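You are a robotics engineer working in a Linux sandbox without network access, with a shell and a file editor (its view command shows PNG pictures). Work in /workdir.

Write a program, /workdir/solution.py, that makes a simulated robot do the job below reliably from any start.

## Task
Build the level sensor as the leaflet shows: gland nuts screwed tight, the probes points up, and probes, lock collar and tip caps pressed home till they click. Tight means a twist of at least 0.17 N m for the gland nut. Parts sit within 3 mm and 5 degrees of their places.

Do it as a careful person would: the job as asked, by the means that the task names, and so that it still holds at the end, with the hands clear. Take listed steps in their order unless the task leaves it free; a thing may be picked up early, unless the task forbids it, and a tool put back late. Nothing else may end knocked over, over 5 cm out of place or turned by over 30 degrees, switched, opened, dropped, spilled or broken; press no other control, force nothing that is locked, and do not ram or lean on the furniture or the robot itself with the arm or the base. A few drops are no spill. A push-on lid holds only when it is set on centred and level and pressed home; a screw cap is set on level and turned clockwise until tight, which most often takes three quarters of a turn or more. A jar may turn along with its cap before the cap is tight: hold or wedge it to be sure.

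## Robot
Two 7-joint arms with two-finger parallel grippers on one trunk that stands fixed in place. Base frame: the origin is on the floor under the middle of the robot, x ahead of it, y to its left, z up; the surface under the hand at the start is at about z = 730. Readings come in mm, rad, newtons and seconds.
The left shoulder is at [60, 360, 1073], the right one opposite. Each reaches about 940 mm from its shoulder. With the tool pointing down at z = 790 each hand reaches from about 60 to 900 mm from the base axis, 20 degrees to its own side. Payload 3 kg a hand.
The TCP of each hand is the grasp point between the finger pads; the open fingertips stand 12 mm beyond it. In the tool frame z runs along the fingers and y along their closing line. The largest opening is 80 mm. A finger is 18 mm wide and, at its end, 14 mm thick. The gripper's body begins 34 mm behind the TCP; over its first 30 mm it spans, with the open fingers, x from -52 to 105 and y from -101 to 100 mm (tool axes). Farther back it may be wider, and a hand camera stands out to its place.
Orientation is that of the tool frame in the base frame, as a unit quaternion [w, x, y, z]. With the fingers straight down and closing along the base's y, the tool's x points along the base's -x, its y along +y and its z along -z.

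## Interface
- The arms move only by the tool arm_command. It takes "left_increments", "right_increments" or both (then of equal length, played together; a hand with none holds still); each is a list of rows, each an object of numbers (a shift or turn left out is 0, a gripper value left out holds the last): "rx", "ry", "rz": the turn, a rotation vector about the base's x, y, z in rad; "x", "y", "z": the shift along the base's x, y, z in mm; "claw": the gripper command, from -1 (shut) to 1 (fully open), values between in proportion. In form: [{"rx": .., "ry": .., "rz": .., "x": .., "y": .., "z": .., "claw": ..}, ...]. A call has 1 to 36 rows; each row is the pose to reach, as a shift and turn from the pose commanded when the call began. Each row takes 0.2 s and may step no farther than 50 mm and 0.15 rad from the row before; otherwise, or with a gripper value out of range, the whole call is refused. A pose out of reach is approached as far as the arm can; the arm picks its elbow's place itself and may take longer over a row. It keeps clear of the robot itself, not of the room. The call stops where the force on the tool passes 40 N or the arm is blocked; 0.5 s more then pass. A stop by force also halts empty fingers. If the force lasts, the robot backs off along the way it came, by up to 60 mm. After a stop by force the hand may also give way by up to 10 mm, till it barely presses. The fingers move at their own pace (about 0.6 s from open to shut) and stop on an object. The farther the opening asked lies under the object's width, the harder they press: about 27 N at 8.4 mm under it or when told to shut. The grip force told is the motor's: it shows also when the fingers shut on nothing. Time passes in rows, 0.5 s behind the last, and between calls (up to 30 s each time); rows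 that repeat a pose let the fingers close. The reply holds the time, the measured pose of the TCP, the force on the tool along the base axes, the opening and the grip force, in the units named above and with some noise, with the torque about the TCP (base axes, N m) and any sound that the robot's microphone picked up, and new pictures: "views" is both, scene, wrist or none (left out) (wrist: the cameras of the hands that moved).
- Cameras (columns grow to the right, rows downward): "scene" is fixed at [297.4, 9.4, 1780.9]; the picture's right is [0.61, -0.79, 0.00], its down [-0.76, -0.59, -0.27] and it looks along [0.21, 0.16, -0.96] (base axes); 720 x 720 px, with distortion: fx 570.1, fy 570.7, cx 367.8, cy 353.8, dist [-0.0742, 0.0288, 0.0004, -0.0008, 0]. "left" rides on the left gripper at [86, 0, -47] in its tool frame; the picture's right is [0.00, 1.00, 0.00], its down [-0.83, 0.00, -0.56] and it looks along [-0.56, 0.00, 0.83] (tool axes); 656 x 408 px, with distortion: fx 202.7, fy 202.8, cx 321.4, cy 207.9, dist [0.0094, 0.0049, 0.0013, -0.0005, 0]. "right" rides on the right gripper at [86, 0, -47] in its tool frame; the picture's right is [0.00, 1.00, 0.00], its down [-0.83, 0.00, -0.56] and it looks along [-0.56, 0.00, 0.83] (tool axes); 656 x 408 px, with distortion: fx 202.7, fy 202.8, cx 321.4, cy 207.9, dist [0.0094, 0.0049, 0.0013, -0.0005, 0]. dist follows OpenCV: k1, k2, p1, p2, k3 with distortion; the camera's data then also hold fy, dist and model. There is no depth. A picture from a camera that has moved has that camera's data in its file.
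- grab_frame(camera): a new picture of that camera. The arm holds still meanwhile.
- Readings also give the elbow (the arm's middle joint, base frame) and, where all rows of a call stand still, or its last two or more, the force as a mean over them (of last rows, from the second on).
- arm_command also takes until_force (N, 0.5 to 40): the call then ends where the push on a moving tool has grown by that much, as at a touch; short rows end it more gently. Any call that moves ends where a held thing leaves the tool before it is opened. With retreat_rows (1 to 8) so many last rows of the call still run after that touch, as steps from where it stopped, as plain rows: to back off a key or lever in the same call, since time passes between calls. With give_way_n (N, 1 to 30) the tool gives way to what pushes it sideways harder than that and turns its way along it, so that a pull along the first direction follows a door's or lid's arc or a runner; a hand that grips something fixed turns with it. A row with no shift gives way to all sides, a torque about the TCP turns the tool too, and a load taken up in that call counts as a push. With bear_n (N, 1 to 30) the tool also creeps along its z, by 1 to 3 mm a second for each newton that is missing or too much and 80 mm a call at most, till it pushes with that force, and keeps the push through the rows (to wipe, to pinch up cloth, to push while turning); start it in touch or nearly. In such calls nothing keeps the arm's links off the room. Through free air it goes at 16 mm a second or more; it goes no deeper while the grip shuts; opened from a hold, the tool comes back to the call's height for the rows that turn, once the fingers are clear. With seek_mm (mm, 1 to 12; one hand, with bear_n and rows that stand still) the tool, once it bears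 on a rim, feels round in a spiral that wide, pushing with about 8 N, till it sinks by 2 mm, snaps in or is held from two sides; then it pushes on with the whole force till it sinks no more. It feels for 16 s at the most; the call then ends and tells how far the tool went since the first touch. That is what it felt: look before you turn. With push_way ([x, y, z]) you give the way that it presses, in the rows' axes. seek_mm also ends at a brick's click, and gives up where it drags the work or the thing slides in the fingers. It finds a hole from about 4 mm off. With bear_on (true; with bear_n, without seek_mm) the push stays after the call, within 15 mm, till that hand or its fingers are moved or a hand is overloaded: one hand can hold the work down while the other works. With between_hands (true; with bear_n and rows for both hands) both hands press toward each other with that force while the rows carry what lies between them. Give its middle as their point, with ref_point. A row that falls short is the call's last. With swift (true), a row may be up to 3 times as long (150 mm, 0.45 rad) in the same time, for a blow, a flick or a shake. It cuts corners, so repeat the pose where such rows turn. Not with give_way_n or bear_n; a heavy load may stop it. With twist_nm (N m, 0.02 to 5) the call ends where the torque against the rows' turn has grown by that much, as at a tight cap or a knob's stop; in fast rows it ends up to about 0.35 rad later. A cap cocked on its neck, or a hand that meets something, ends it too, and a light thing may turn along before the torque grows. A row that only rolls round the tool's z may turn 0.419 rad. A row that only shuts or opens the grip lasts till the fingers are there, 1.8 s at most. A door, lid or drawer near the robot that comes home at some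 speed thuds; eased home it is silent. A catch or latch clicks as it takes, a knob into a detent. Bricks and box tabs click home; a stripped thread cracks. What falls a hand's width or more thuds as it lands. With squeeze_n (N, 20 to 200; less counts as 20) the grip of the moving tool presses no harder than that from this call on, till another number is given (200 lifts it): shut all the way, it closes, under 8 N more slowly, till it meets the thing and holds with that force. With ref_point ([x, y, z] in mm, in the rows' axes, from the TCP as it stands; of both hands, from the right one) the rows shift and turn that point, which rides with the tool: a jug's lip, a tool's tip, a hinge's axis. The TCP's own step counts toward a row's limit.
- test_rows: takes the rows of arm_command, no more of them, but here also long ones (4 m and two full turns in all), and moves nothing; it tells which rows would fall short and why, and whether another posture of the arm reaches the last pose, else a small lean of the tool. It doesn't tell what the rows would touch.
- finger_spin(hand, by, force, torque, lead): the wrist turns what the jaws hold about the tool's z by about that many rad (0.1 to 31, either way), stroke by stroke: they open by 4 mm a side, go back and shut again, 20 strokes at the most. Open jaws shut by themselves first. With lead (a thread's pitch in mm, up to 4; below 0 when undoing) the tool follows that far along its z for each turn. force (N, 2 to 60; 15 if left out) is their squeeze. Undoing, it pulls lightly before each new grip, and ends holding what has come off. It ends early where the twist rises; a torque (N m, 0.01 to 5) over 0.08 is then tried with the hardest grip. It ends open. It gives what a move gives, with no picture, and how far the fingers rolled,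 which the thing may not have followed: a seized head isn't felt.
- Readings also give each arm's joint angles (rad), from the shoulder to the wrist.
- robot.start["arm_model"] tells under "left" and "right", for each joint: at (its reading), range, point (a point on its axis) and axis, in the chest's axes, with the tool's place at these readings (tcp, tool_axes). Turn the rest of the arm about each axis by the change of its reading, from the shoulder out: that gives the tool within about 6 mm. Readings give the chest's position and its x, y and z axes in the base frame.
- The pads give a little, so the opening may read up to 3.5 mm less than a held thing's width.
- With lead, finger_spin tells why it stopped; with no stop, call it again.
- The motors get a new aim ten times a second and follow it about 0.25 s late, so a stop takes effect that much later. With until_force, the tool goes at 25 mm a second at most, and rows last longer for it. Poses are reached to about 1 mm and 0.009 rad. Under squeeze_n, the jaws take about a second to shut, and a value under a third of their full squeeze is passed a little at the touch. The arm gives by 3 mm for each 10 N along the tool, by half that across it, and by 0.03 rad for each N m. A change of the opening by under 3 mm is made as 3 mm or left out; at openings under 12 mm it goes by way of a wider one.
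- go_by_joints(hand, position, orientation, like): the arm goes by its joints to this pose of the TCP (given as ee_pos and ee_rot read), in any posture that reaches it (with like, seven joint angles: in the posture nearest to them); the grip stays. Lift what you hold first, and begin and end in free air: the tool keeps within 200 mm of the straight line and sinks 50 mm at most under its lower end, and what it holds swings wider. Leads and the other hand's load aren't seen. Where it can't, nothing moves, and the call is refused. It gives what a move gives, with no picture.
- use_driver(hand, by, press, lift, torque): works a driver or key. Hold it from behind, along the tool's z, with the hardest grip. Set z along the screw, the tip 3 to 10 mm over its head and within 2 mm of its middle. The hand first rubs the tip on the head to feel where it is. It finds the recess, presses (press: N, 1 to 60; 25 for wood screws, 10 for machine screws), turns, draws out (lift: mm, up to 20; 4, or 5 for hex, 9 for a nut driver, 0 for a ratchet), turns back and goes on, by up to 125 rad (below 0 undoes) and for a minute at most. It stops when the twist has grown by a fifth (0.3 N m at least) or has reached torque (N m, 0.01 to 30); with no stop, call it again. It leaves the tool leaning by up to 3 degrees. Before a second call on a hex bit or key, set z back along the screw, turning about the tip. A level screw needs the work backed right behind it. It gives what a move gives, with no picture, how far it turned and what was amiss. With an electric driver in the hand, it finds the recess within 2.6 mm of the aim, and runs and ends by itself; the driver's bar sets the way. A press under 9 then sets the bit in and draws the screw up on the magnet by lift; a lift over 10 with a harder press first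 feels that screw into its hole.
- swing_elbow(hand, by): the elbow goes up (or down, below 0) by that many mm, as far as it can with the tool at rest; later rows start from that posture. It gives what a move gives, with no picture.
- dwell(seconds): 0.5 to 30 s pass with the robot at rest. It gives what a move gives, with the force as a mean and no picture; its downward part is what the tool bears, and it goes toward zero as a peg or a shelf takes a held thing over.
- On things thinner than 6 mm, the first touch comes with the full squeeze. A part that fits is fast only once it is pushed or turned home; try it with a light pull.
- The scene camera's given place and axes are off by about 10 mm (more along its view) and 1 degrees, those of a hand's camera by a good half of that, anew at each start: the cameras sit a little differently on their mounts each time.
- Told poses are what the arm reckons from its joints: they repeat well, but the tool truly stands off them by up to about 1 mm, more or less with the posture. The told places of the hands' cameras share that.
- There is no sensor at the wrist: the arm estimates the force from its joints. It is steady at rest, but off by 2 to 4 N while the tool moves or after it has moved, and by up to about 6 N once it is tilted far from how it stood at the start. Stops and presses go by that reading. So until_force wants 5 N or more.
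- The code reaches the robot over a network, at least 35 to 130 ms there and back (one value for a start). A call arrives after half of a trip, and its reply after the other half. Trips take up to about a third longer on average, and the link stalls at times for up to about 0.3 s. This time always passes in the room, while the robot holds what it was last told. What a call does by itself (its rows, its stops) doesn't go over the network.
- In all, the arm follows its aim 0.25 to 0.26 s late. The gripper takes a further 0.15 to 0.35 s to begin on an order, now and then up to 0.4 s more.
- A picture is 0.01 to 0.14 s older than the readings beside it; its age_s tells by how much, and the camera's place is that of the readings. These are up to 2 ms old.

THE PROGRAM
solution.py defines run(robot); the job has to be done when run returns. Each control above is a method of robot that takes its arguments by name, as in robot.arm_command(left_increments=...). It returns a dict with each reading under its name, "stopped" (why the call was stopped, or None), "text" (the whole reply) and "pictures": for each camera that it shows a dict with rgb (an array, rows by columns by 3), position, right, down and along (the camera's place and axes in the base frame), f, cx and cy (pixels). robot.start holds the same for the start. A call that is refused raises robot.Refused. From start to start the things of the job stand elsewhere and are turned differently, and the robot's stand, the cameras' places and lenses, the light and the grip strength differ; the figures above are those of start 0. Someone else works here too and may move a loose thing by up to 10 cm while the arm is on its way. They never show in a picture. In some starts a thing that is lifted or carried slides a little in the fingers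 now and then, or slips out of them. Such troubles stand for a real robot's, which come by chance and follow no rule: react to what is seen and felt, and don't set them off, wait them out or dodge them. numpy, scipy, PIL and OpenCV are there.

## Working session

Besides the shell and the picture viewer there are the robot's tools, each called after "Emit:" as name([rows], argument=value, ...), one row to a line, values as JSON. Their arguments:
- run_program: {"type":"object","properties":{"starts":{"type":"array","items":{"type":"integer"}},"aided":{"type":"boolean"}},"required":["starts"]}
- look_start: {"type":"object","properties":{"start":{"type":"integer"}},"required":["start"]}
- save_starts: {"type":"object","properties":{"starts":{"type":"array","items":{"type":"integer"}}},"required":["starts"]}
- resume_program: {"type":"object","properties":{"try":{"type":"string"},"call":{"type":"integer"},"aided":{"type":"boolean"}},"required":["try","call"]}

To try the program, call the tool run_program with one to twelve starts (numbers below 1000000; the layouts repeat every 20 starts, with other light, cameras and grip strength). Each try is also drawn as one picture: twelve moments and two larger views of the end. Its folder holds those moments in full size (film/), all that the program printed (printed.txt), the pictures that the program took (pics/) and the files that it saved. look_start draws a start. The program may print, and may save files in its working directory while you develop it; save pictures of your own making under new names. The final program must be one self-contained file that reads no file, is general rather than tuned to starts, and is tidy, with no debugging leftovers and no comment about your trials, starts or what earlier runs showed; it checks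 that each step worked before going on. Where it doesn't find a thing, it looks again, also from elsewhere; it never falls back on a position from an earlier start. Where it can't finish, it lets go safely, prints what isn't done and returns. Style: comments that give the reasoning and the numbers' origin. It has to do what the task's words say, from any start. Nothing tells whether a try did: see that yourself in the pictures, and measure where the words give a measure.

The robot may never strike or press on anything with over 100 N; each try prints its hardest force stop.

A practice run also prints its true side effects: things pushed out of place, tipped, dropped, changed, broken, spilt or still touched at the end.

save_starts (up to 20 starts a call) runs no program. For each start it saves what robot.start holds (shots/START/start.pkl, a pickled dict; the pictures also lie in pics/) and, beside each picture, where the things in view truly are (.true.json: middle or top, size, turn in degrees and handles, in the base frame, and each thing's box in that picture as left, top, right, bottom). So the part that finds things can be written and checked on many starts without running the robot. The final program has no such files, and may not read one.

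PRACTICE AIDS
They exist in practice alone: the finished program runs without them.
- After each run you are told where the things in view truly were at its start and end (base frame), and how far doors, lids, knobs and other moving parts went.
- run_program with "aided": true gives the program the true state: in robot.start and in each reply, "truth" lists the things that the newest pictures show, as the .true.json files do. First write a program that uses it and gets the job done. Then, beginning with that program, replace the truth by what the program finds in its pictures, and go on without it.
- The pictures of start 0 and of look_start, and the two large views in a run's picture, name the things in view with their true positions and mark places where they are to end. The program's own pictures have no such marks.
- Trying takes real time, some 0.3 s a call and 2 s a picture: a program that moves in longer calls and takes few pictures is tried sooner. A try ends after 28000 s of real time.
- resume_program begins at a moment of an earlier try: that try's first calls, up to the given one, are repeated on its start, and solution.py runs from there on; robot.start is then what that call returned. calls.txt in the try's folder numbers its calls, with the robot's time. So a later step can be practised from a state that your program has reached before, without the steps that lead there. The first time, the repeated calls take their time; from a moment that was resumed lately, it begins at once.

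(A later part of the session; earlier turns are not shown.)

```bash
cd /workdir && grep -v '^ *[0-9.]* *test:' runs/027_start91/log.txt | grep -n -i -E "again|drop|stopped|probe" | cut -c1-220 | head -80
```

```text
52:  76.1 #56     arm_command 7 [470.0, 174.5, 768.7] [-0.8, 0.2, -8.4] 76.0 stopped in row 6 (left hand): TOUCH  
95: 160.4 #127     arm_command 6 [493.1, 455.3, 773.2] [-0.3, 1.8, -1.6] 49.9 stopped in row 5 (left hand): TOUCH  
139: 252.6 #203     arm_command 6 [516.6, 173.3, 810.6] [0.6, 1.2, 1.3] 23.0 stopped in row 8 (right hand): TOUCH  
140: 258.6 #208     arm_command 6 [515.7, 171.1, 806.7] [1.2, 1.5, 0.8] 22.6 stopped in row 5 (right hand): TOUCH  
166: 434.7 #263     arm_command 6 [469.8, 172.7, 806.8] [0.0, 1.0, 1.3] 23.0 stopped in row 9 (right hand): TOUCH  
192: 625.9 #322     arm_command 6 [424.8, 174.8, 809.9] [-0.5, 2.4, -1.4] 22.6 stopped in row 9 (right hand): TOUCH  
193: 631.1 #326     arm_command 6 [425.9, 173.0, 810.8] [-0.3, 2.9, 1.1] 22.6 stopped in row 4 (right hand): TOUCH  
205: 792.5 #358 == probe at the cable gland go 0 
212: 816.8 #378   best 0.71 probe [639.6 500.4 842.5] t0 err [-0.4  0.4  0.5] truetilt 0
213: 816.8 #378   plan left probe 241 1
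214: 816.8 #378   pick probe [639.6 500.4 842.5] t0 
216: 824.6 #384     fit(pick) 0.70 probe d [-0.6  0.   0. ] 
217: 828.7 #387   take probe [638.9 500.2 842.5] t0 left gap 3.5 stance [638.8 500.2 923.2] -20 -0 0 grip [  0.2   0.  180.2] up -0
223: 842.1 #397     arm_command 19.0 [518.1, 175.0, 946.3] [-0.4, -0.7, 2.1] 3.5 stopped in row 11 (left hand): TOUCH snap 
225: 845.8 #398 == probe at the cable gland go 1 
229: 853.3 #406 DONE probe at the cable gland
231: 853.3 #406 == probe in the middle go 0 
235: 864.5 #416   best 0.67 probe [640.2 551.  842.5] t0 err [0.2 1.  0.5] truetilt 0
236: 864.5 #416   plan left probe 246 1
237: 864.5 #416   pick probe [640.2 551.  842.5] t0 
239: 873.5 #422     fit(pick) 0.71 probe d [ 0.2 -0.3  0. ] 
240: 879.5 #427   take probe [640.  550.1 842.5] t0 left gap 3.1 stance [639.9 550.4 923.1] -30 0 -0 grip [ -0.5   0.  180.1] up 0
242: 881.2 #431     INJECTED DROP probe [471.2, 176.0, 1016.4]
243: 889.3 #432 MISHAP in follow the probe slipped out of the fingers
244: 889.3 #432 == probe in the middle go 1 
245: 889.3 #432   search probe [471.4 175.9 935.8] t0 
253: 918.1 #455   best 0.44 probe [479.3 198.5 785. ] t90 err [  5.3  22.5 -88. ] truetilt 1
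254: 918.1 #455   best 0.44 probe [463.7 152.9 785. ] t90 err [-10.3 -23.1 -88. ] truetilt 1
255: 918.1 #455   best 0.39 probe [ 427.8 -124.7  741. ] t90 err [ -46.2 -300.7 -132. ] truetilt 1
256: 918.1 #455   best 0.27 probe [562.6 -48.6 762. ] t90 err [  44.6 -223.6 -103. ] truetilt 0
257: 918.1 #455   best 0.27 probe [583.3 -29.  762. ] t90 err [  65.3 -204.  -103. ] truetilt 0
258: 921.9 #458     arm_command 0 [519.4, 255.2, 908.6] [-0.6, -0.4, 0.2] 80.0 stopped in row 8 (left hand): the force on the tool passed its limit at 58 N (the readings are from after the stop); the commanded pose is no
259: 924.0 #458 MISHAP in follow the left arm was stopped: stopped in row 8 (left hand): the force on the tool passed its limit at 58 N (the readings are from after the stop); the commanded pose is now the measured one
260: 924.0 #458 == probe in the middle go 2 
268: 945.6 #478   best 0.52 probe [479.4 198.8 785. ] t90 err [  5.4  22.8 -85. ] truetilt 1
273: 977.1 #497   ends 0.38 probe [463.4 199.  785. ] t90 err [-10.6  23.  -85. ] truetilt 1 flip
274: 977.1 #497 MISHAP in build_in the probe is not where it was
275: 977.1 #497 == probe in the middle go 3 
276: 977.1 #497   search probe [479.4 198.8 785. ] t90 
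283:1000.5 #518   best 0.48 probe [479.8 198.8 785. ] t90 err [  5.8  22.8 -85. ] truetilt 1
284:1000.5 #518   best 0.42 probe [478.5 153.  785. ] t90 err [  4.5 -23.  -85. ] truetilt 1
285:1000.5 #518   best 0.44 probe [504.9 198.6 785. ] t90 err [-13.1  23.6 -80. ] truetilt 0
286:1000.5 #518   best 0.22 probe [563.3 -35.  762. ] t90 err [  45.3 -210.  -103. ] truetilt 0
287:1000.5 #518   best 0.29 probe [465.8 165.4 803. ] t90 err [ -8.2 -10.6 -67. ] truetilt 1
288:1004.8 #521     arm_command 0 [519.6, 255.6, 904.1] [1.2, -0.3, 2.2] 80.0 stopped in row 9 (left hand): the force on the tool passed its limit at 46 N (the readings are from after the stop); the commanded pose is now
289:1007.0 #521 MISHAP in follow the left arm was stopped: stopped in row 9 (left hand): the force on the tool passed its limit at 46 N (the readings are from after the stop); the commanded pose is now the measured one
290:1007.0 #521 == probe in the middle go 4 
298:1028.8 #541   best 0.56 probe [480.3 198.7 785. ] t90 err [  7.3  23.7 -80. ] truetilt 1
303:1056.7 #560   ends 0.28 probe [480.3 198.7 785. ] t90 err [  7.3  23.7 -80. ] truetilt 1 flip
304:1056.7 #560 MISHAP in build_in the probe is not where it was
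305:1056.7 #560 == probe in the middle go 5 
306:1056.7 #560   search probe [480.3 198.7 785. ] t90 
313:1083.7 #582   best 0.52 probe [479.7 198.7 785. ] t90 err [  6.7  23.7 -80. ] truetilt 1
314:1083.7 #582   best 0.45 probe [479.2 153.2 785. ] t90 err [  6.2 -21.8 -80. ] truetilt 1
315:1083.7 #582   best 0.28 probe [532.9 184.5 882.5] t0 err [14.9  9.5 17.5] truetilt 0
316:1083.7 #582   best 0.22 probe [562.9 -51.2 762. ] t90 err [  44.9 -226.2 -103. ] truetilt 0
317:1083.7 #582   best 0.29 probe [475.3 170.5 803. ] t90 err [  2.3  -4.5 -62. ] truetilt 1
318:1087.6 #585     arm_command 0 [518.1, 254.2, 905.3] [1.1, -0.2, 0.9] 80.0 stopped in row 9 (left hand): the force on the tool passed its limit at 56 N (the readings are from after the stop); the commanded pose is now
319:1089.8 #585 MISHAP in follow the left arm was stopped: stopped in row 9 (left hand): the force on the tool passed its limit at 56 N (the readings are from after the stop); the commanded pose is now the measured one
320:1089.8 #585 == probe in the middle go 6 
328:1111.3 #605   best 0.54 probe [480.5 199.  785. ] t90 err [  6.5  23.  -80. ] truetilt 1
334:1144.1 #625   ends 0.26 probe [464.  199.2 785. ] t90 err [-10.   23.2 -80. ] truetilt 1 
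335:1144.1 #625 MISHAP in build_in the probe is not where it was
336:1144.1 #625 == probe in the middle go 7 
337:1144.1 #625   search probe [480.5 199.  785. ] t90 
345:1170.1 #647   best 0.53 probe [479.8 198.6 785. ] t90 err [  5.8  22.6 -80. ] truetilt 1
346:1170.1 #647   best 0.48 probe [501.2 198.4 785. ] t90 err [-16.8  23.4 -80. ] truetilt 0
347:1170.1 #647   best 0.47 probe [479.3 153.1 785. ] t90 err [  5.3 -22.9 -80. ] truetilt 1
348:1170.1 #647   best 0.34 probe [544.4 181.3 810.9] t149 err [ 26.4   6.3 -54.1] truetilt 0
349:1170.1 #647   best 0.30 probe [562.5 -40.3 762. ] t90 err [  44.5 -215.3 -103. ] truetilt 0
350:1174.0 #650     arm_command 0 [519.9, 254.6, 906.9] [1.5, -1.1, 2.8] 80.0 stopped in row 9 (left hand): the force on the tool passed its limit at 43 N (the readings are from after the stop); the commanded pose is now
351:1176.2 #650 MISHAP in follow the left arm was stopped: stopped in row 9 (left hand): the force on the tool passed its limit at 43 N (the readings are from after the stop); the commanded pose is now the measured one
352:1176.2 #650 == probe in the middle go 8 
360:1197.9 #670   best 0.56 probe [479.2 198.8 785. ] t90 err [  5.2  23.8 -80. ] truetilt 1
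365:1229.2 #689   ends 0.40 probe [463.2 199.  785. ] t90 err [-10.8  24.  -80. ] truetilt 1 flip
366:1229.2 #689 MISHAP in build_in the probe is not where it was
367:1229.2 #689 == probe in the middle go 9 
368:1229.2 #689   search probe [479.2 198.8 785. ] t90 
375:1252.5 #710   best 0.51 probe [479.9 198.6 785. ] t90 err [  5.9  23.6 -80. ] truetilt 1
376:1252.5 #710   best 0.45 probe [473.  153.3 785. ] t90 err [ -1.  -21.7 -80. ] truetilt 1
```

View /workdir/runs/027_start91/film.png

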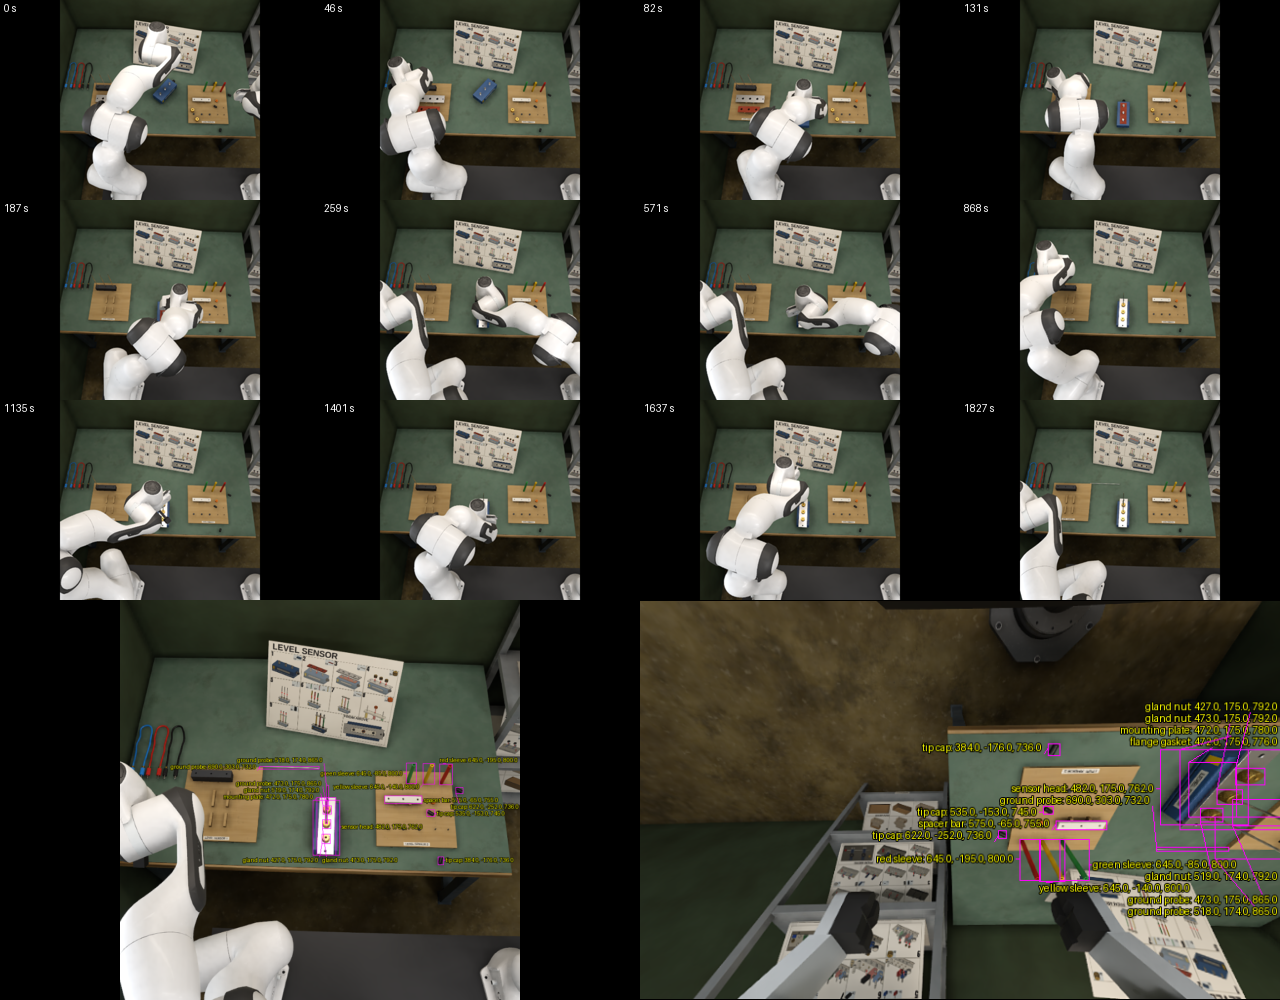

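```bash
cd /workdir && cat src/60_survey.py src/65_work.py
```

```text
# ---------------------------------------------------------------------------
# Taking stock: cameras, boards, leaflet and loose parts.
# ---------------------------------------------------------------------------

def balance_white(view):
    """Set the camera's gains by the green of the table."""
    chart = Chart((600, 200), 200, 8)
    pixels = view.project(np.dstack([chart.xy, np.full(chart.xy.shape[:2], TABLE)]))
    colours = np.stack([sample(view.raw[..., i], pixels) for i in range(3)], -1)[sample(view.clear_of(), pixels) > 0]
    green = colours[colours[:, 1] > colours[:, ::2].max(1)]
    if len(green) < 100:
        raise Mishap('the table is not in sight')
    view.lens.gain = TABLE_RGB / np.median(green, 0)
    view.balance()


def find_boards(views):
    """The board of the probes, on the left, and that of the sleeves."""
    chart, masks = Chart((600, 200), 750, 5), [view.clear_of() for view in views]
    layer = chart.of('wood', TABLE + BOARD_HEIGHT, views, masks) - chart.of('table', TABLE, views, masks)
    found = chart.peaks(lambda yaw: chart.patch(layer, yaw, 260, 250, 20), np.arange(-32, 33, 4), 250, 2)
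    if found[1][0] < 0.6:   # a board on the bare table would score 2
        raise Mishap('the two boards are not in sight')
    return [Part(shape, frame((*place, TABLE), yaw))
            for shape, (_, place, yaw) in zip((ROD_BOARD, SLEEVE_BOARD), sorted(found, key=lambda peak: -peak[1][1]))]


def find_leaflet(scene, views):
    """At each height the sheet is a white line, further back the higher it is; under and over it there is none."""
    chart, masks = Chart((750, 250), 450, 8), [view.clear_of() for view in views]
    layers = {z: chart.of('white', TABLE + z, views, masks, unseen=0.4) for z in (-15, 15, 70, 130, 190, 248, 280)}

    def score(yaw):
        total = 0
        for z, layer in layers.items():
            back = z * np.tan(np.radians(LEAFLET_LEAN))
            line = chart.cover(layer, yaw, 8, 420, back)
            beyond_ends = 8 * chart.cover(layer, yaw, 8, 480, back) - 7 * line
            total = total + (line - beyond_ends if 0 < z < LEAFLET.height else -line)
        return total

    _, place, yaw = chart.peaks(score, np.arange(-45, 46, 3), 100)[0]
    fit = scene.fit(Part(LEAFLET, frame((*place, TABLE), yaw)), views, (15, 15, 0, 0, 0, 4), masks,
                    reaches=(10, 6, 4, 3, 3))
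    if fit.score < 0.15:   # its print, and a camera not yet calibrated, keep the score low
        raise Mishap('the leaflet is not in sight')
    return fit.part


def calibrate(plank, views):
    """Find the camera's true mount and the board's true place at once: only the right mount puts the board in the
    same place from all sides. The pads, which are too near to be found at first, then fix it more finely.
    Returns the board's pose."""
    found = np.zeros(10)   # the mount; the board's shift and turn

    def board_alone(step, view):
        x = found + step
        return [(view.project(carry(plank.pose @ frame(x[6:9], x[9]), plank.shape.solids[0][0]), x[:6]), 'wood')]

    def with_pads(step, view):
        pads = [block((-9, 9), side * (view.gap / 2 + np.array([0.1, 9.2])), (-5.5, 9.3)) for side in (-1, 1)]
        return board_alone(step, view) + [(view.project(carry(view.tool, pad), (found + step)[:6]), 'black')
                                          for pad in pads]

    for outlines, doubt, reaches, needed in (
            (board_alone, (6, 6, 9, 0.8, 0.8, 0.8, 12, 12, 0, 3), (24, 14, 8, 4, 2), 0.7),
            (with_pads, (4, 4, 4, 0.8, 0.8, 0.8, 3, 3, 1, 1), (8, 4, 2, 2), 0.55)):
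        masks = [view.clear_of(fingers=outlines is board_alone) for view in views]
        step, on_edges = adjust(outlines, doubt, views, masks, reaches)
        if on_edges < needed:
            raise Mishap(f'the outline of the {plank.shape.name} does not fit')
        found += step
    views[0].lens.mount = found[:6]
    return plank.pose @ frame((*found[6:8], 0), found[9])


def with_gland_ahead(head, views):
    """The head's body is the same both ways round; the black cable gland tells its ends apart."""
    ways = [head.pose, head.pose @ frame(yaw=180)]
    blackness = []
    for pose in ways:
        body, gland = Part(HEAD, pose).solids[:2]
        seen = [np.zeros(0)]
        for view in views:
            zone = np.zeros(view.light.shape, np.uint8)
            view.paint(zone, gland, 1)
            seen.append(view.look('black')[zone * view.clear_of([body]) > 0])
        seen = np.concatenate(seen)
        blackness.append(seen.mean() if len(seen) > 40 else 0.2)
    if abs(blackness[0] - blackness[1]) < 0.13:
        raise Mishap('the cable gland is not in sight')
    return ways[np.argmax(blackness)]


class Tabletop:
    """Where the bare table is, for finding room to put things."""

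    def __init__(self, scene, views, head):
        self.scene, self.chart = scene, Chart((600, 250), 800, 5)
        self.cells = np.dstack([self.chart.xy, np.zeros(self.chart.xy.shape[:2])])
        solids = scene.solids()
        green = self.chart.of('table', TABLE, views, [view.clear_of(solids) for view in views]) > 0.5
        inner = self.chart.xy[cv2.erode(np.uint8(green), np.ones((5, 5))) > 0]   # 10 mm in, and free of specks
        self.corners = np.percentile(inner, (0.3, 99.7), 0) + ((-10,), (10,))
        under_things = Relief([solid for part in scene.parts if part.shape.small or part is head
                               for solid in part.solids], 25).at(self.cells) > TABLE
        self.bare = cv2.morphologyEx(np.uint8(green | under_things), cv2.MORPH_CLOSE, np.ones((3, 3))) > 0

    def room(self, without):
        """For each cell, how far it is to the end of the bare table, and to anything that stands up."""
        top = self.scene.relief(3, without).at(self.cells)
        return [self.chart.step * cv2.distanceTransform(np.uint8(free), cv2.DIST_L2, 5)
                for free in (self.bare & (top <= TABLE), top <= TABLE + BOARD_HEIGHT)]

    def distance(self, place):
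        return np.linalg.norm(self.chart.xy - place[:2], axis=2)

    def least_along(self, layer, yaw, length):
        """The least value of the layer along a line through each cell."""
        half = length / 2 / self.chart.step
        line = np.zeros((2 * int(half) + 3,) * 2, np.uint8)
        ends = [tuple(int(round(int(half) + 1 + side * half * value)) for value in heading(yaw)[1::-1])
                for side in (-1, 1)]
        return cv2.erode(layer, cv2.line(line, *ends, 1))


class Crew:
    """Both hands with their cameras. It finds things, and keeps the scene up to date."""

    def __init__(self, robot):
        self.link, self.scene = Link(robot), Scene()
        self.hands = self.left, self.right = [Hand(self.link, self.scene, side) for side in ('left', 'right')]
        self.hand = self.left   # only one hand is over the table at a time
        self.tabletop = None
        self.measured = None    # the part last examined, while no hand has gone for it
        self.overlooks = 0

    def turn_to(self, hand):
        self.hand = hand
        (self.right if hand is self.left else self.left).park()
        return hand

    def hand_for(self, place):
        """The nearer hand; the right one takes a wider share, as the boards stand left of the middle."""
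        to_left, to_right = (apart(place, hand.shoulder) for hand in self.hands)
        return self.right if to_right < to_left + 90 * (to_right < 760) else self.left

    @property
    def elsewhere(self):
        """A shift that makes each new search look from other places."""
        return 50 * heading(100 * self.overlooks) * (self.overlooks > 1)

    def overlook(self):
        """A picture from each hand, high over its half of the table."""
        self.overlooks, views = self.overlooks + 1, []
        for hand, y in sorted(zip(self.hands, (420, -130)), key=lambda pair: pair[0] is not self.hand):
            hand.travel([Choice(0, Stance(self.elsewhere + (400, y, 1110), 0), gap=Hand.WIDE)])
            views.append(hand.look())
        return views

    def survey(self):
        """Calibrate the cameras and take stock. Returns the sensor head."""
        scene = self.scene
        scene.boards, scene.parts, scene.astray = [], [], []
        overviews = self.overlook()
        for view in overviews:
            balance_white(view)
        scene.boards = find_boards(overviews)
        scene.parts = [find_leaflet(scene, overviews)]

        views = overviews[:]
        for hand, plank in zip((self.right, self.left), scene.boards[::-1]):
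            scene.parts += scene.slots(plank)
            close = self.turn_to(hand).look_round(plank.middle, 4, 160 + 15 * self.overlooks, scene.parts + [plank])
            scene.move_board(plank, calibrate(plank, close))
            hand.margin = 12.
            views += close
            for shape, count in ((NUT, 3), (COLLAR, 1), (CAP, 3)) if plank.shape is SLEEVE_BOARD else ():
                found = scene.discover(shape, plank.middle, 240, close, count)
                scene.parts += found
                scene.astray += [Part(shape, plank.pose) for _ in range(count - len(found))]
        scene.parts[0] = find_leaflet(scene, overviews)
        for head in scene.discover(HEAD, (scene.boards[0].middle + scene.boards[1].middle) / 2, 400, views, 1):
            scene.parts.append(head)
            self.tabletop = Tabletop(scene, views, head)
            scene.table = self.tabletop.corners
            return head
        raise Mishap('the sensor head is not in sight')

    def check_boards(self):
        """The boards are loose, too."""
        views = self.overlook()
        for plank, rough in zip(self.scene.boards, find_boards(views)):
            fit = self.scene.fit(rough, views, (8, 8, 0, 0, 0, 3), [view.clear_of() for view in views],
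                                 reaches=(8, 4, 2, 2))
            if fit.score > SEEN and np.abs(fit.part.solids[0] - plank.solids[0]).max() > 5:
                self.scene.move_board(plank, fit.part.pose)

    def search(self, part, where):
        """Look for a part that has gone astray: 'nearby', round the place where it was last,
        or from there on 'everywhere'. Tells whether it was found."""
        scene, shape, last, everywhere = self.scene, part.shape, part.pose, where == 'everywhere'
        self.check_boards()
        (front, right), (_, left) = scene.table
        grid = itertools.product((front + 120, front + 360), spread(right + 130, left - 130, 250))
        further = sorted(grid, key=lambda place: apart(place, part.middle)) if everywhere else []
        for place in [part.middle[:2], *further]:
            place = np.array([*place, TABLE + 10]) + self.elsewhere * everywhere
            try:
                views = self.turn_to(self.hand_for(place)).look_round(place, 4, 140 + shape.size / 2, best_slant=18)
            except NoWay:
                continue
            for found in scene.discover(shape, place, 160 + shape.size / 2, views, 2):
                scene.regain(part, found.pose)
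                if self.examine(part):
                    return True
                part.pose = last
        part.sought = where
        return False

    def examine(self, part):
        """Measure from close by how a part lies. Tells whether it is there; if not, it counts as astray."""
        shape, scene, hand = part.shape, self.scene, self.turn_to(self.hand_for(part.middle))
        top = part.middle + UP * part.stands_tall * (shape.height / 2 - 40)
        extent = np.ptp(part.solids[0][:, :2], axis=0).max()
        views = hand.look_round(top, 3 if shape.round else 2, 25 + 30 * part.stands_tall + extent / 3, [part])
        guesses = [part] + sum(scene.spots(shape, part.middle, 30, views, 1, [part]) if shape.small else [], [])
        fit = scene.best(guesses, views, [part])
        moved = apart(fit.part.middle, part.middle)
        there = fit.score > SEEN * (0.75 if moved < 2 else 1) and moved < 35
        if there and shape is PROBE and not fit.part.stands_tall:
            part.pose = fit.part.pose
            for z in (0, PROBE.height):
                views += hand.look_round(carry(part.pose, UP * z), 2, 35, [part])
            fit = by_its_ends(part, views, scene.masks(part, views, [part]))
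            there = fit.score > SEEN
        if not there:
            scene.lose(part)
            return False
        part.pose, self.measured = fit.part.pose, part
        return True


# ---------------------------------------------------------------------------
# The work: the head and all that is threaded onto it.
# ---------------------------------------------------------------------------

class Work:
    def __init__(self, link, scene, head):
        self.link, self.scene, self.head = link, scene, head
        self.built = {}      # seat: part, whether it is home or not
        self.fast = set()    # the seats where the twist has risen or a click has been heard
        self.done = set()
        self.doubted = []    # the click fits to press again, because one of them was heard to come loose
        self.pops = 0        # as many as have been accounted for

    @property
    def parts(self):
        return [self.head, *self.built.values()]

    @property
    def clicked(self):
        return [seat for seat in SEATS if seat.fastening == 'click' and seat in self.fast]

    @property
    def loose(self):
        return self.link.snaps - self.link.pops < len(self.clicked)

    def next_seat(self):
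        if not self.loose:
            self.doubted = []
        elif self.link.pops > self.pops:   # the newest is the likeliest; a cap passes the push on to its probe
            capped = [seat.stud for seat in self.clicked if seat.shape is CAP]
            self.doubted = [seat for seat in self.clicked[::-1] if not (seat.shape is PROBE and seat.stud in capped)]
        self.pops = self.link.pops
        return next(iter(self.doubted + [seat for seat in SEATS if seat not in self.done]), None)

    def move(self, pose):
        change = pose @ inverse(self.head.pose)
        for part in self.built.values():
            part.pose = change @ part.pose
        self.head.pose = pose

    def fit_from(self, pose, views):
        self.move(pose)
        return self.scene.fit(self.head, views, (3, 3, 0, 0, 0, 2))

    def track(self, views):
        """Tell whether the head is about where it was. One view is enough for that, but it takes two to measure it."""
        was = self.head.pose
        fit = self.fit_from(was, views)
        if len(views) == 1:
            return fit.score > 0.6 * SEEN
        if fit.score < 0.55 or apart(fit.part.foot, was[:3, 3]) > 3:   # it may have caught the long sides alone
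            fit = max((self.fit_from(fit.part.pose @ frame((x, 0, 0)), views) for x in (0, -12, 12, -24, 24)),
                      key=lambda fit: fit.score)
        self.move(fit.part.pose if fit.score > SEEN else was)
        return fit.score > SEEN

    def find_again(self, hand):
        """Look for the head after someone has moved it, from so high up that no probe can be met."""
        scene, middle = self.scene, self.head.middle
        views = hand.look_round(middle, 4, 260, self.parts, best_slant=25)
        spots = scene.spots(HEAD, middle, 160, views, 2, self.parts)
        fits = [scene.best(guesses, views, self.parts) for guesses in spots]
        found, score = max(fits, key=lambda fit: fit.score, default=(None, 0))
        if score > 0.25:   # the plate hides much of it
            yaw = bearing(self.head.pose[:, 0])
            self.move(frame((*found.foot[:2], TABLE), yaw + wrap(bearing(found.pose[:, 0]) - yaw, 180)))
        raise Mishap('the sensor head was not where it had been')

    def mouth(self, seat):
        """The pose of a part as its foot meets the work."""
        return self.head.pose @ frame((seat.stud * PITCH, 0, seat.mouth))

    def home(self, seat):
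        return self.head.pose @ frame((seat.stud * PITCH, 0, seat.foot))

    def is_in(self, part, seat):
        """Whether a part has gone a good way into its seat."""
        return (apart(part.foot, self.mouth(seat)[:3, 3]) < 5 and tilt_of(part.pose) < 12
                and -4 < part.foot[2] - TABLE - seat.foot < 0.75 * (seat.mouth - seat.foot))

    def is_home(self, part, seat):
        fast = seat.fastening == 'lay' or seat in self.fast and seat not in self.doubted
        return fast and part.foot[2] - TABLE - seat.foot < 2.5 and tilt_of(part.pose) < 4

    def found_in(self, seat, views):
        """The part that the pictures show in a seat, home or not."""
        scene, mouth, expected = self.scene, self.mouth(seat), self.built.pop(seat, None)
        spare = [part for part in scene.astray + scene.parts if part.shape is seat.shape and part not in self.parts]
        part = expected or min(spare, key=lambda part: apart(part.foot, mouth[:3, 3]))
        if part is not expected and part in scene.parts and apart(part.foot, mouth[:3, 3]) > 20:
            return None
        guesses = [Part(seat.shape, frame(UP * (z - seat.mouth)) @ mouth)
                   for z in spread(seat.foot, (seat.foot + 3 * seat.mouth) / 4, 8)[:5]]
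        masks = scene.masks(guesses[0], views, [part])
        fits = [scene.fit(guess, views, (1, 1, 2, 1, 1, 1), masks, reaches=(4, 3, 2, 2)) for guess in guesses]
        fit = max(fits, key=lambda fit: fit.score + 0.08 * (fit is fits[0]))
        if fit.score > 0.7 * SEEN and self.is_in(fit.part, seat):
            scene.regain(part, fit.part.pose)
            self.built[seat] = part
            return part
        if expected in scene.parts:
            scene.lose(expected)
        return None
```

```bash
cd /workdir && sed -n 1,300p src/70_job.py
```

```text
# ---------------------------------------------------------------------------
# The job.
# ---------------------------------------------------------------------------

STANDOFF = 22.   # over a grip, for the last look
RUN_UP = 12.     # ahead of the fingers, as they come down to push the work
HOVER = 2.5      # over the mouth of a hole, between tries
PATIENCE = 20    # goes at one step; turning a part over takes some of them


def next_try(misses, reach, doubt):
    """The offset that is likeliest to be within `reach` of a hole which is expected
    within `doubt` of zero, now that these offsets have missed it."""
    chart = Chart((0, 0), 8, 0.25)
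    odds = (1 + ((chart.xy / doubt) ** 2).sum(2) / 4) ** -3.5
    for miss in misses:
        odds *= ramp(np.linalg.norm(chart.xy - miss, axis=2), 0.6 * reach, 1.1 * reach) + 0.05
    return chart.peaks(lambda _: cv2.GaussianBlur(odds, (0, 0), reach / 2 / chart.step), [0], 1)[0][1]


class Job:
    def __init__(self, robot):
        self.crew = Crew(robot)
        self.link, self.scene = self.crew.link, self.crew.scene
        self.work = None
        self.rooms = []     # the clearances round the work, with a tight and a wide margin
        self.fresh = None   # pictures of the work, while nothing has touched it since
        self.goes = 0
        self.snaps = 0      # how many clicks had been heard when this go began
        self.chance = np.random.default_rng(0)

    @property
    def hand(self):
        return self.crew.hand

    def persist(self, step, *arguments):
        """Have goes at a step till it tells that it is done."""
        self.goes = 0
        while self.goes < PATIENCE:
            try:
                if step(*arguments):
                    return True
                self.goes += 1
            except Mishap as mishap:
                print(f'Trying again: {mishap}.')
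                self.goes, self.fresh = self.goes + mishap.weight, None
        return False

    def take_stock(self):
        self.work = Work(self.link, self.scene, self.crew.survey())
        return True

    def tidy_up(self, shape):
        """Put down what is not needed now, and look for what has just gone astray: it may lie in the way."""
        if self.hand.load and self.hand.load.shape is not shape:
            self.set_down()
        for part in self.scene.astray[:]:
            if not part.sought and not self.hand.load:
                self.fresh = None
                self.crew.search(part, 'nearby')

    def spare(self, shape):
        """The part of this shape to take next: the nearest to the work of those that have given the least trouble."""
        return min((part for part in self.scene.parts if part.shape is shape and part not in self.work.built.values()),
                   key=lambda part: (len(part.failed), apart(part.middle, self.work.head.foot)), default=None)

    def locate(self, shape):
        """A spare part, freshly measured. One that has gone astray comes first, till it has been sought everywhere."""
        spare = self.spare(shape)
        for part in self.scene.astray:
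            if part.shape is shape and not (spare and part.sought == 'everywhere'):
                if self.crew.search(part, 'everywhere'):
                    return part
                raise NotFound(f'a {shape.name} is nowhere to be seen')
        if spare is not self.crew.measured and not self.crew.examine(spare):
            raise Mishap(f'the {shape.name} is not where it was')
        return spare

    def inspect(self):
        """Pictures of the work by the camera of the hand that is going to work on it."""
        if not self.fresh or self.fresh[0].lens is not self.hand.lens:
            work, self.fresh = self.work, None
            top = max(solid[:, 2].max() for part in work.parts for solid in part.solids)
            views = self.hand.look_round(np.array([*work.head.foot[:2], top - 15]), 2, 70, work.parts)
            if not work.track(views):
                work.find_again(self.hand)
            self.fresh = views
        return self.fresh

    # -- Picking up ----------------------------------------------------------

    def plan_grips(self, hand, part, seat=None, without=()):
        """The ways for this hand to take a part, costed along with the way into the seat that each leaves."""
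        shape, choices, put_costs = part.shape, [], {}
        grid = list((holds_on_round if shape.round else holds_on_bar)(part))
        ways = [part, part.end_for_end()] if shape.reversible else [part]
        last_resort = [(45, 2.5, 1, 4000)] * bool(part.failed)   # making room comes first
        for penalty, slack, margin, extra in [(0, 6, 4, 0), (12, 4, 2, 0), (30, 2.5, 1, 0), *last_resort]:
            room = Clearance(self.scene, margin, [part, *without], hand)
            for hold in holds_near(grid, extra, shape, self.chance) or grid:
                if hand.strain(hold.stance) == np.inf or bite(hold.stance, hold.touch) < 2:
                    continue
                gap = min(hold.span + 2 * slack, Hand.WIDE)
                lift = max(room.lift(hold.stance, [hold.width, gap]), 0)
                stance = hold.stance.raised(lift)
                held = bite(stance, hold.touch)
                if held < 2 or meets_palm(stance, part):
                    continue
                cost = hold.cost + penalty + 1.5 * lift + 4 * max(7 - held, 0) + hand.strain(stance)
                if seat:
                    grips = [inverse(stance.pose) @ way.pose for way in ways]
                    key = tuple(np.round([*grips[0][:3, 2] * 10, *grips[0][:3, 3] / 5]))
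                    if key not in put_costs:
                        put_costs[key] = min(self.put_cost(hand, part, seat, grip) for grip in grips)
                    cost += put_costs[key]
                # A thin thing that lies flat is only caught with the fingertips right on the table.
                deeper = 2.5 * (min(shape.width, shape.height) <= 5 and lift > 0.5 and not part.stands_tall)
                choices.append(Choice(cost + self.chance.uniform(0, 1 + 6 * len(part.failed)),
                                      stance.raised(STANDOFF), stance.raised(-deeper), gap, hold.width))
            if least(choices) < (penalty + 12 if margin > 1 else np.inf):
                break
        return choices

    def put_cost(self, hand, part, seat, grip):
        """What it takes to get a part from this grip into its seat, at worst by way of the table."""
        lean = upright_lean(grip)
        detour = 80 + 20 * part.detours + abs(lean - np.clip(lean, -20, 50))
        return min(least(self.plan_puts(hand, seat, grip, step=30)), detour)

    def fetch(self, part, seat=None):
        """Pick a part up with the hand that has the best way to it; if neither has one, make room."""
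        nearer = self.crew.hand_for(part.middle)
        self.rooms = [Clearance(self.scene, margin, [part]) for margin in (1.5, 4)]
        plans, costs = {}, {}
        for hand in sorted(self.crew.hands, key=lambda hand: hand is not nearer):
            handicap = 30 * part.failed.count(hand) + 40 * (hand is not nearer)
            if handicap < min(costs.values(), default=np.inf):
                plans[hand] = self.plan_grips(hand, part, seat)
                costs[hand] = least(plans[hand]) + handicap
        hand = self.crew.turn_to(min(costs, key=costs.get))
        try:
            if not plans[hand] or len(part.failed) % 5 == 4 and not part.stands_tall:
                self.make_room(part, seat)
            if seat:
                self.inspect()
            self.pick(part, plans[hand])
        except Mishap:
            part.failed.append(hand)
            self.crew.measured = None
            raise
        if seat and part.shape.reversible:
            hand.regrip(min((part.pose, part.end_for_end().pose),
                            key=lambda pose: self.put_cost(hand, part, seat, inverse(hand.tool) @ pose)))

    def pick(self, part, choices):
        hand, self.crew.measured = self.hand, None
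        choice = hand.travel(choices)
        fit = self.scene.fit(part, [hand.look()], (1, 1, 0, 0, 0, 0), reaches=(4, 3, 2))
        if fit.score > 0.25:
            choice = choice._replace(stance=choice.stance.shifted(fit.part.foot - part.foot))
            part.pose = fit.part.pose
        elif not part.failed:   # if it is found there again, it is only the hand's shadow that hides it
            raise Mishap(f'the {part.shape.name} is no longer where it was')
        hand.settle(lambda: choice.stance.place - hand.stance.place)
        hand.lower(choice.stance.place[2] - choice.then.place[2], force=8)
        if hand.stance.place[2] > choice.stance.place[2] - STANDOFF + 3:
            hand.rise(STANDOFF)
            raise Mishap(f'the fingers met something on their way down to the {part.shape.name}')
        hand.take(part, choice.width)

    def make_room(self, part, seat):
        """Take away the spare part that keeps the hand from this one. If there is none, push the work or the part."""
        others = [other for other in self.scene.parts if other not in (part, *self.work.parts)
                  and other.shape not in (LEAFLET, PROBE) and apart(other.middle, part.middle) < 160]

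        def cost_without(gone):
            return min(least(self.plan_grips(self.hand, part, seat, gone)), 1e3)

        if others and cost_without(others) < cost_without([]) - 20:
            other = min(others, key=lambda other: cost_without([other]) + apart(other.middle, part.middle) / 2
                        - other.shape.height / 4 + 1e3 * len(other.failed))
            if self.crew.examine(other):
                other.failed.append(self.hand)
                self.pick(other, self.plan_grips(self.hand, other))
        elif part not in self.work.built.values():
            went = None
            with suppress(NoWay):
                went = seat and self.push(self.plan_slides, part, force=25)   # the work weighs about 12 N
            if went is not None:
                self.work.move(frame(unit(went) * max(np.linalg.norm(went) - RUN_UP, 0)) @ self.work.head.pose)
                self.inspect()
            elif not part.stands_tall:
                self.push(self.plan_shoves, part, force=12)
                self.scene.lose(part)
        raise Mishap(f'the {part.shape.name} was hard to get at')

    def plan_slides(self, hand, part):
        """The ways to slide the work away from a part. The open fingers meet it at two
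        points, so that it doesn't turn, and low down, so that it doesn't tip."""
        work, head, choices = self.work, self.work.head, []
        things, points = self.scene.relief(2, work.parts), carry(part.pose, part.shape.skin)
        room, on_the_way = (Clearance(self.scene, 2, without, hand) for without in ((), work.parts))

        def elbowroom(shift):
            """How far the part is from the row of probes. At 150 mm the palm passes any way round."""
            x, y, _ = carry(inverse(head.pose), points - shift).T
            return np.minimum(np.hypot(np.maximum(abs(x) - PITCH, 0), y), 150).mean()

        for turn, lean in itertools.product(range(0, 360, 90), (-14, -21, -28)):
            depth, breadth = (HEAD.width, PLATE.length) if turn % 180 else (PLATE.length, HEAD.width)
            yaw, gap = bearing(head.pose[:, 0]) + turn, min(breadth - 45, Hand.WIDE)
            tips = head.foot - heading(yaw) * (depth / 2 + RUN_UP + 8) + UP * 18
            stance = Stance(tips - 12 * Stance(tips, yaw, lean).pose[:3, 2], yaw, lean)
            front = carry(frame(head.foot, yaw), line(*[(depth / 2 + 12, y, 0) for y in (-breadth / 2, breadth / 2)]))
            lift = max(room.lift(stance, [gap]), 0)
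            for length in range(0, 111, 5):
                shift = length * heading(yaw)
                end = stance.shifted(shift + RUN_UP * heading(yaw))
                lift = max(lift, on_the_way.lift(end, [gap]))
                if lift > 17 or things.depth_of(front + shift) > 0 or not self.scene.on_table(front + shift).all():
                    break
                near, far = sorted(apart(head.foot + shift, each.shoulder) for each in self.crew.hands)
                gain = elbowroom(shift) - elbowroom(0)
                if gain > 12 and near < 640:
                    cost = hand.strain(stance) + hand.strain(end) + lift + 0.15 * max(far - 720, 0) + 0.1 * length
                    choices.append(Choice(cost - gain, stance.raised(lift + STANDOFF), end.raised(lift), gap))
        return choices

    def plan_shoves(self, hand, part):
        """The ways to push a part toward the open with the shut fingers; best near its top, so that one
        on its edge falls flat. A long one may also be pushed round by one of its ends."""
        points, things = carry(part.pose, part.shape.skin), self.scene.relief(0.5, [part])
        tabletop, room = self.crew.tabletop, Clearance(self.scene, 2, [part], hand)
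        edge, upright = tabletop.room([part])
        openness = 0.3 * np.minimum(upright, 150) + 0.5 * np.minimum(edge, 40)
        lengthwise, pushes = bearing(part.axis if part.shape.round else part.pose[:, 0]), []
        for way, share, depth in itertools.product(lengthwise + np.arange(0, 360, 30), (0, -0.4, 0.4), (7, 14, 26)):
            along, across, height = carry(inverse(frame(part.middle, way)), points).T
            aside = share * np.ptp(across)
            met = (abs(across - aside) < 7) & (height > height.max() - depth + 2)
            if met.any() and depth < np.ptp(height) + 7:
                tips = carry(frame(part.middle, way), (along[met].min() - 20, aside, height.max() - depth))
                for turn, lean in itertools.product(range(0, 360, 90), (0, -20, 20, -35, 35, 55)):
                    stance = Stance(tips - 12 * Stance(tips, way + turn, lean).pose[:3, 2], way + turn, lean)
                    wedging = abs(lean) * (turn % 180 == 0) * 5 / np.ptp(height)   # it would ride up a thin part
                    cost = depth + 30 * abs(share) + 0.2 * abs(lean) + wedging + hand.strain(stance)
                    pushes.append((cost + self.chance.uniform(0, 15), stance, heading(way), share))

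        choices = []
        for cost, stance, way, share in sorted(pushes, key=lambda push: push[0]):
            if cost == np.inf or len(choices) > 40:
                break
            # The fingertips have to stay under the part's top. They reach it after some 8 mm.
            spare = points[:, 2].max() - 1.6 - carry(stance.pose, finger_points(0))[:, 2].min()
            lift = 0
            for length in range(0, 60 if share else 130, 8):
                lift, moved = max(lift, room.lift(stance.shifted(length * way), [0])), max(length - 8, 0) * way
                blocked = (things.at(points + moved) > points[:, 2] + 3).mean() * (1 - 2 * abs(share))
                if lift > spare or blocked > 0.1 or not self.scene.on_table(part.middle + moved + 40 * way):
                    break
                if length >= 32 and length % 16 == 0:
                    end = stance.raised(lift).shifted(length * way)
                    gain = openness.flat[np.argmin(tabletop.distance(part.middle + moved))] + 0.3 * min(length, 60)
                    choices.append(Choice(cost + hand.strain(end) + 300 * blocked - gain,
                                          stance.raised(lift + STANDOFF), end, gap=1))
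        return choices

    def push(self, plan, part, force):
        """Push along the table with the hand that has the best way to. Returns how far the fingers went."""
        plans = {hand: plan(hand, part) for hand in self.crew.hands}
        hand = self.crew.turn_to(min(plans, key=lambda hand: least(plans[hand]) + 30 * part.failed.count(hand)))
        choice = hand.travel(plans[hand])
        self.crew.measured = self.fresh = None
        if hand.lower(STANDOFF, force=8):
            hand.rise(0.3 * hand.push + 1)
        start = hand.stance.place
        if start[2] < choice.then.place[2] + 4:   # what it touched, if anything, was the table
            way = (choice.then.place - start) * (1, 1, 0)
            hand.send([dict(zip('xyz', way * share)) for share in spread(0, 1, 0.04)[1:]], until_force=force)
        went = hand.stance.place - start
        hand.send([dict(zip('xyz', UP * z - unit(went) * min(np.linalg.norm(went), 10))) for z in (0, 0, 15, 30, 45)])
        return went * (1, 1, 0)

    def regard(self, view):
        """Measure how the load sits in the fingers. One picture tells its distance poorly, so the
        least telling story wins: it is as it was taken, it slid down, or it went any way. Returns its score."""
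        hand, part, shape = self.hand, self.hand.load, self.hand.load.shape
        pivot, masks = frame(hand.stance.place, hand.stance.yaw), [view.clear_of()]
        flat = 0 if shape.round else 1
        turn = 0 if shape.small else 0.2 if shape is PROBE else 200 / shape.size   # a small part's lean hardly shows
        steady = self.scene.fit(part, [view], (0.7, 0.5, 0, flat, turn, flat), masks, pivot, (3, 2, 2))
        stories = [(steady.score - 0.05 * shape.small * apart(steady.part.foot, part.foot) ** 2, steady)]
        any_way = 0.08 if hand.offers > 1 or abs(hand.stance.lean) > 45 and not shape.round else 0.3
        for penalty, xs in ((0.06, [0]), (any_way, [-4, 4])) if shape is not PROBE else ():   # its slide is felt
            turns = 3 * turn * (len(xs) > 1 or not shape.round)
            for x, z, angle in itertools.product(xs, (3, -2, -7), {-turns, 0, turns}):
                guess = Part(shape, pivot @ nudge(np.array([x, 0, z, 0, angle, 0])) @ inverse(pivot) @ part.pose)
                fit = self.scene.fit(guess, [view], (abs(x), 0.5, 4, flat, turns, flat), masks, pivot, (7, 4, 3, 2, 2))
                stories.append((fit.score - penalty, fit))
        fit = max(stories, key=lambda story: story[0])[1]
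```

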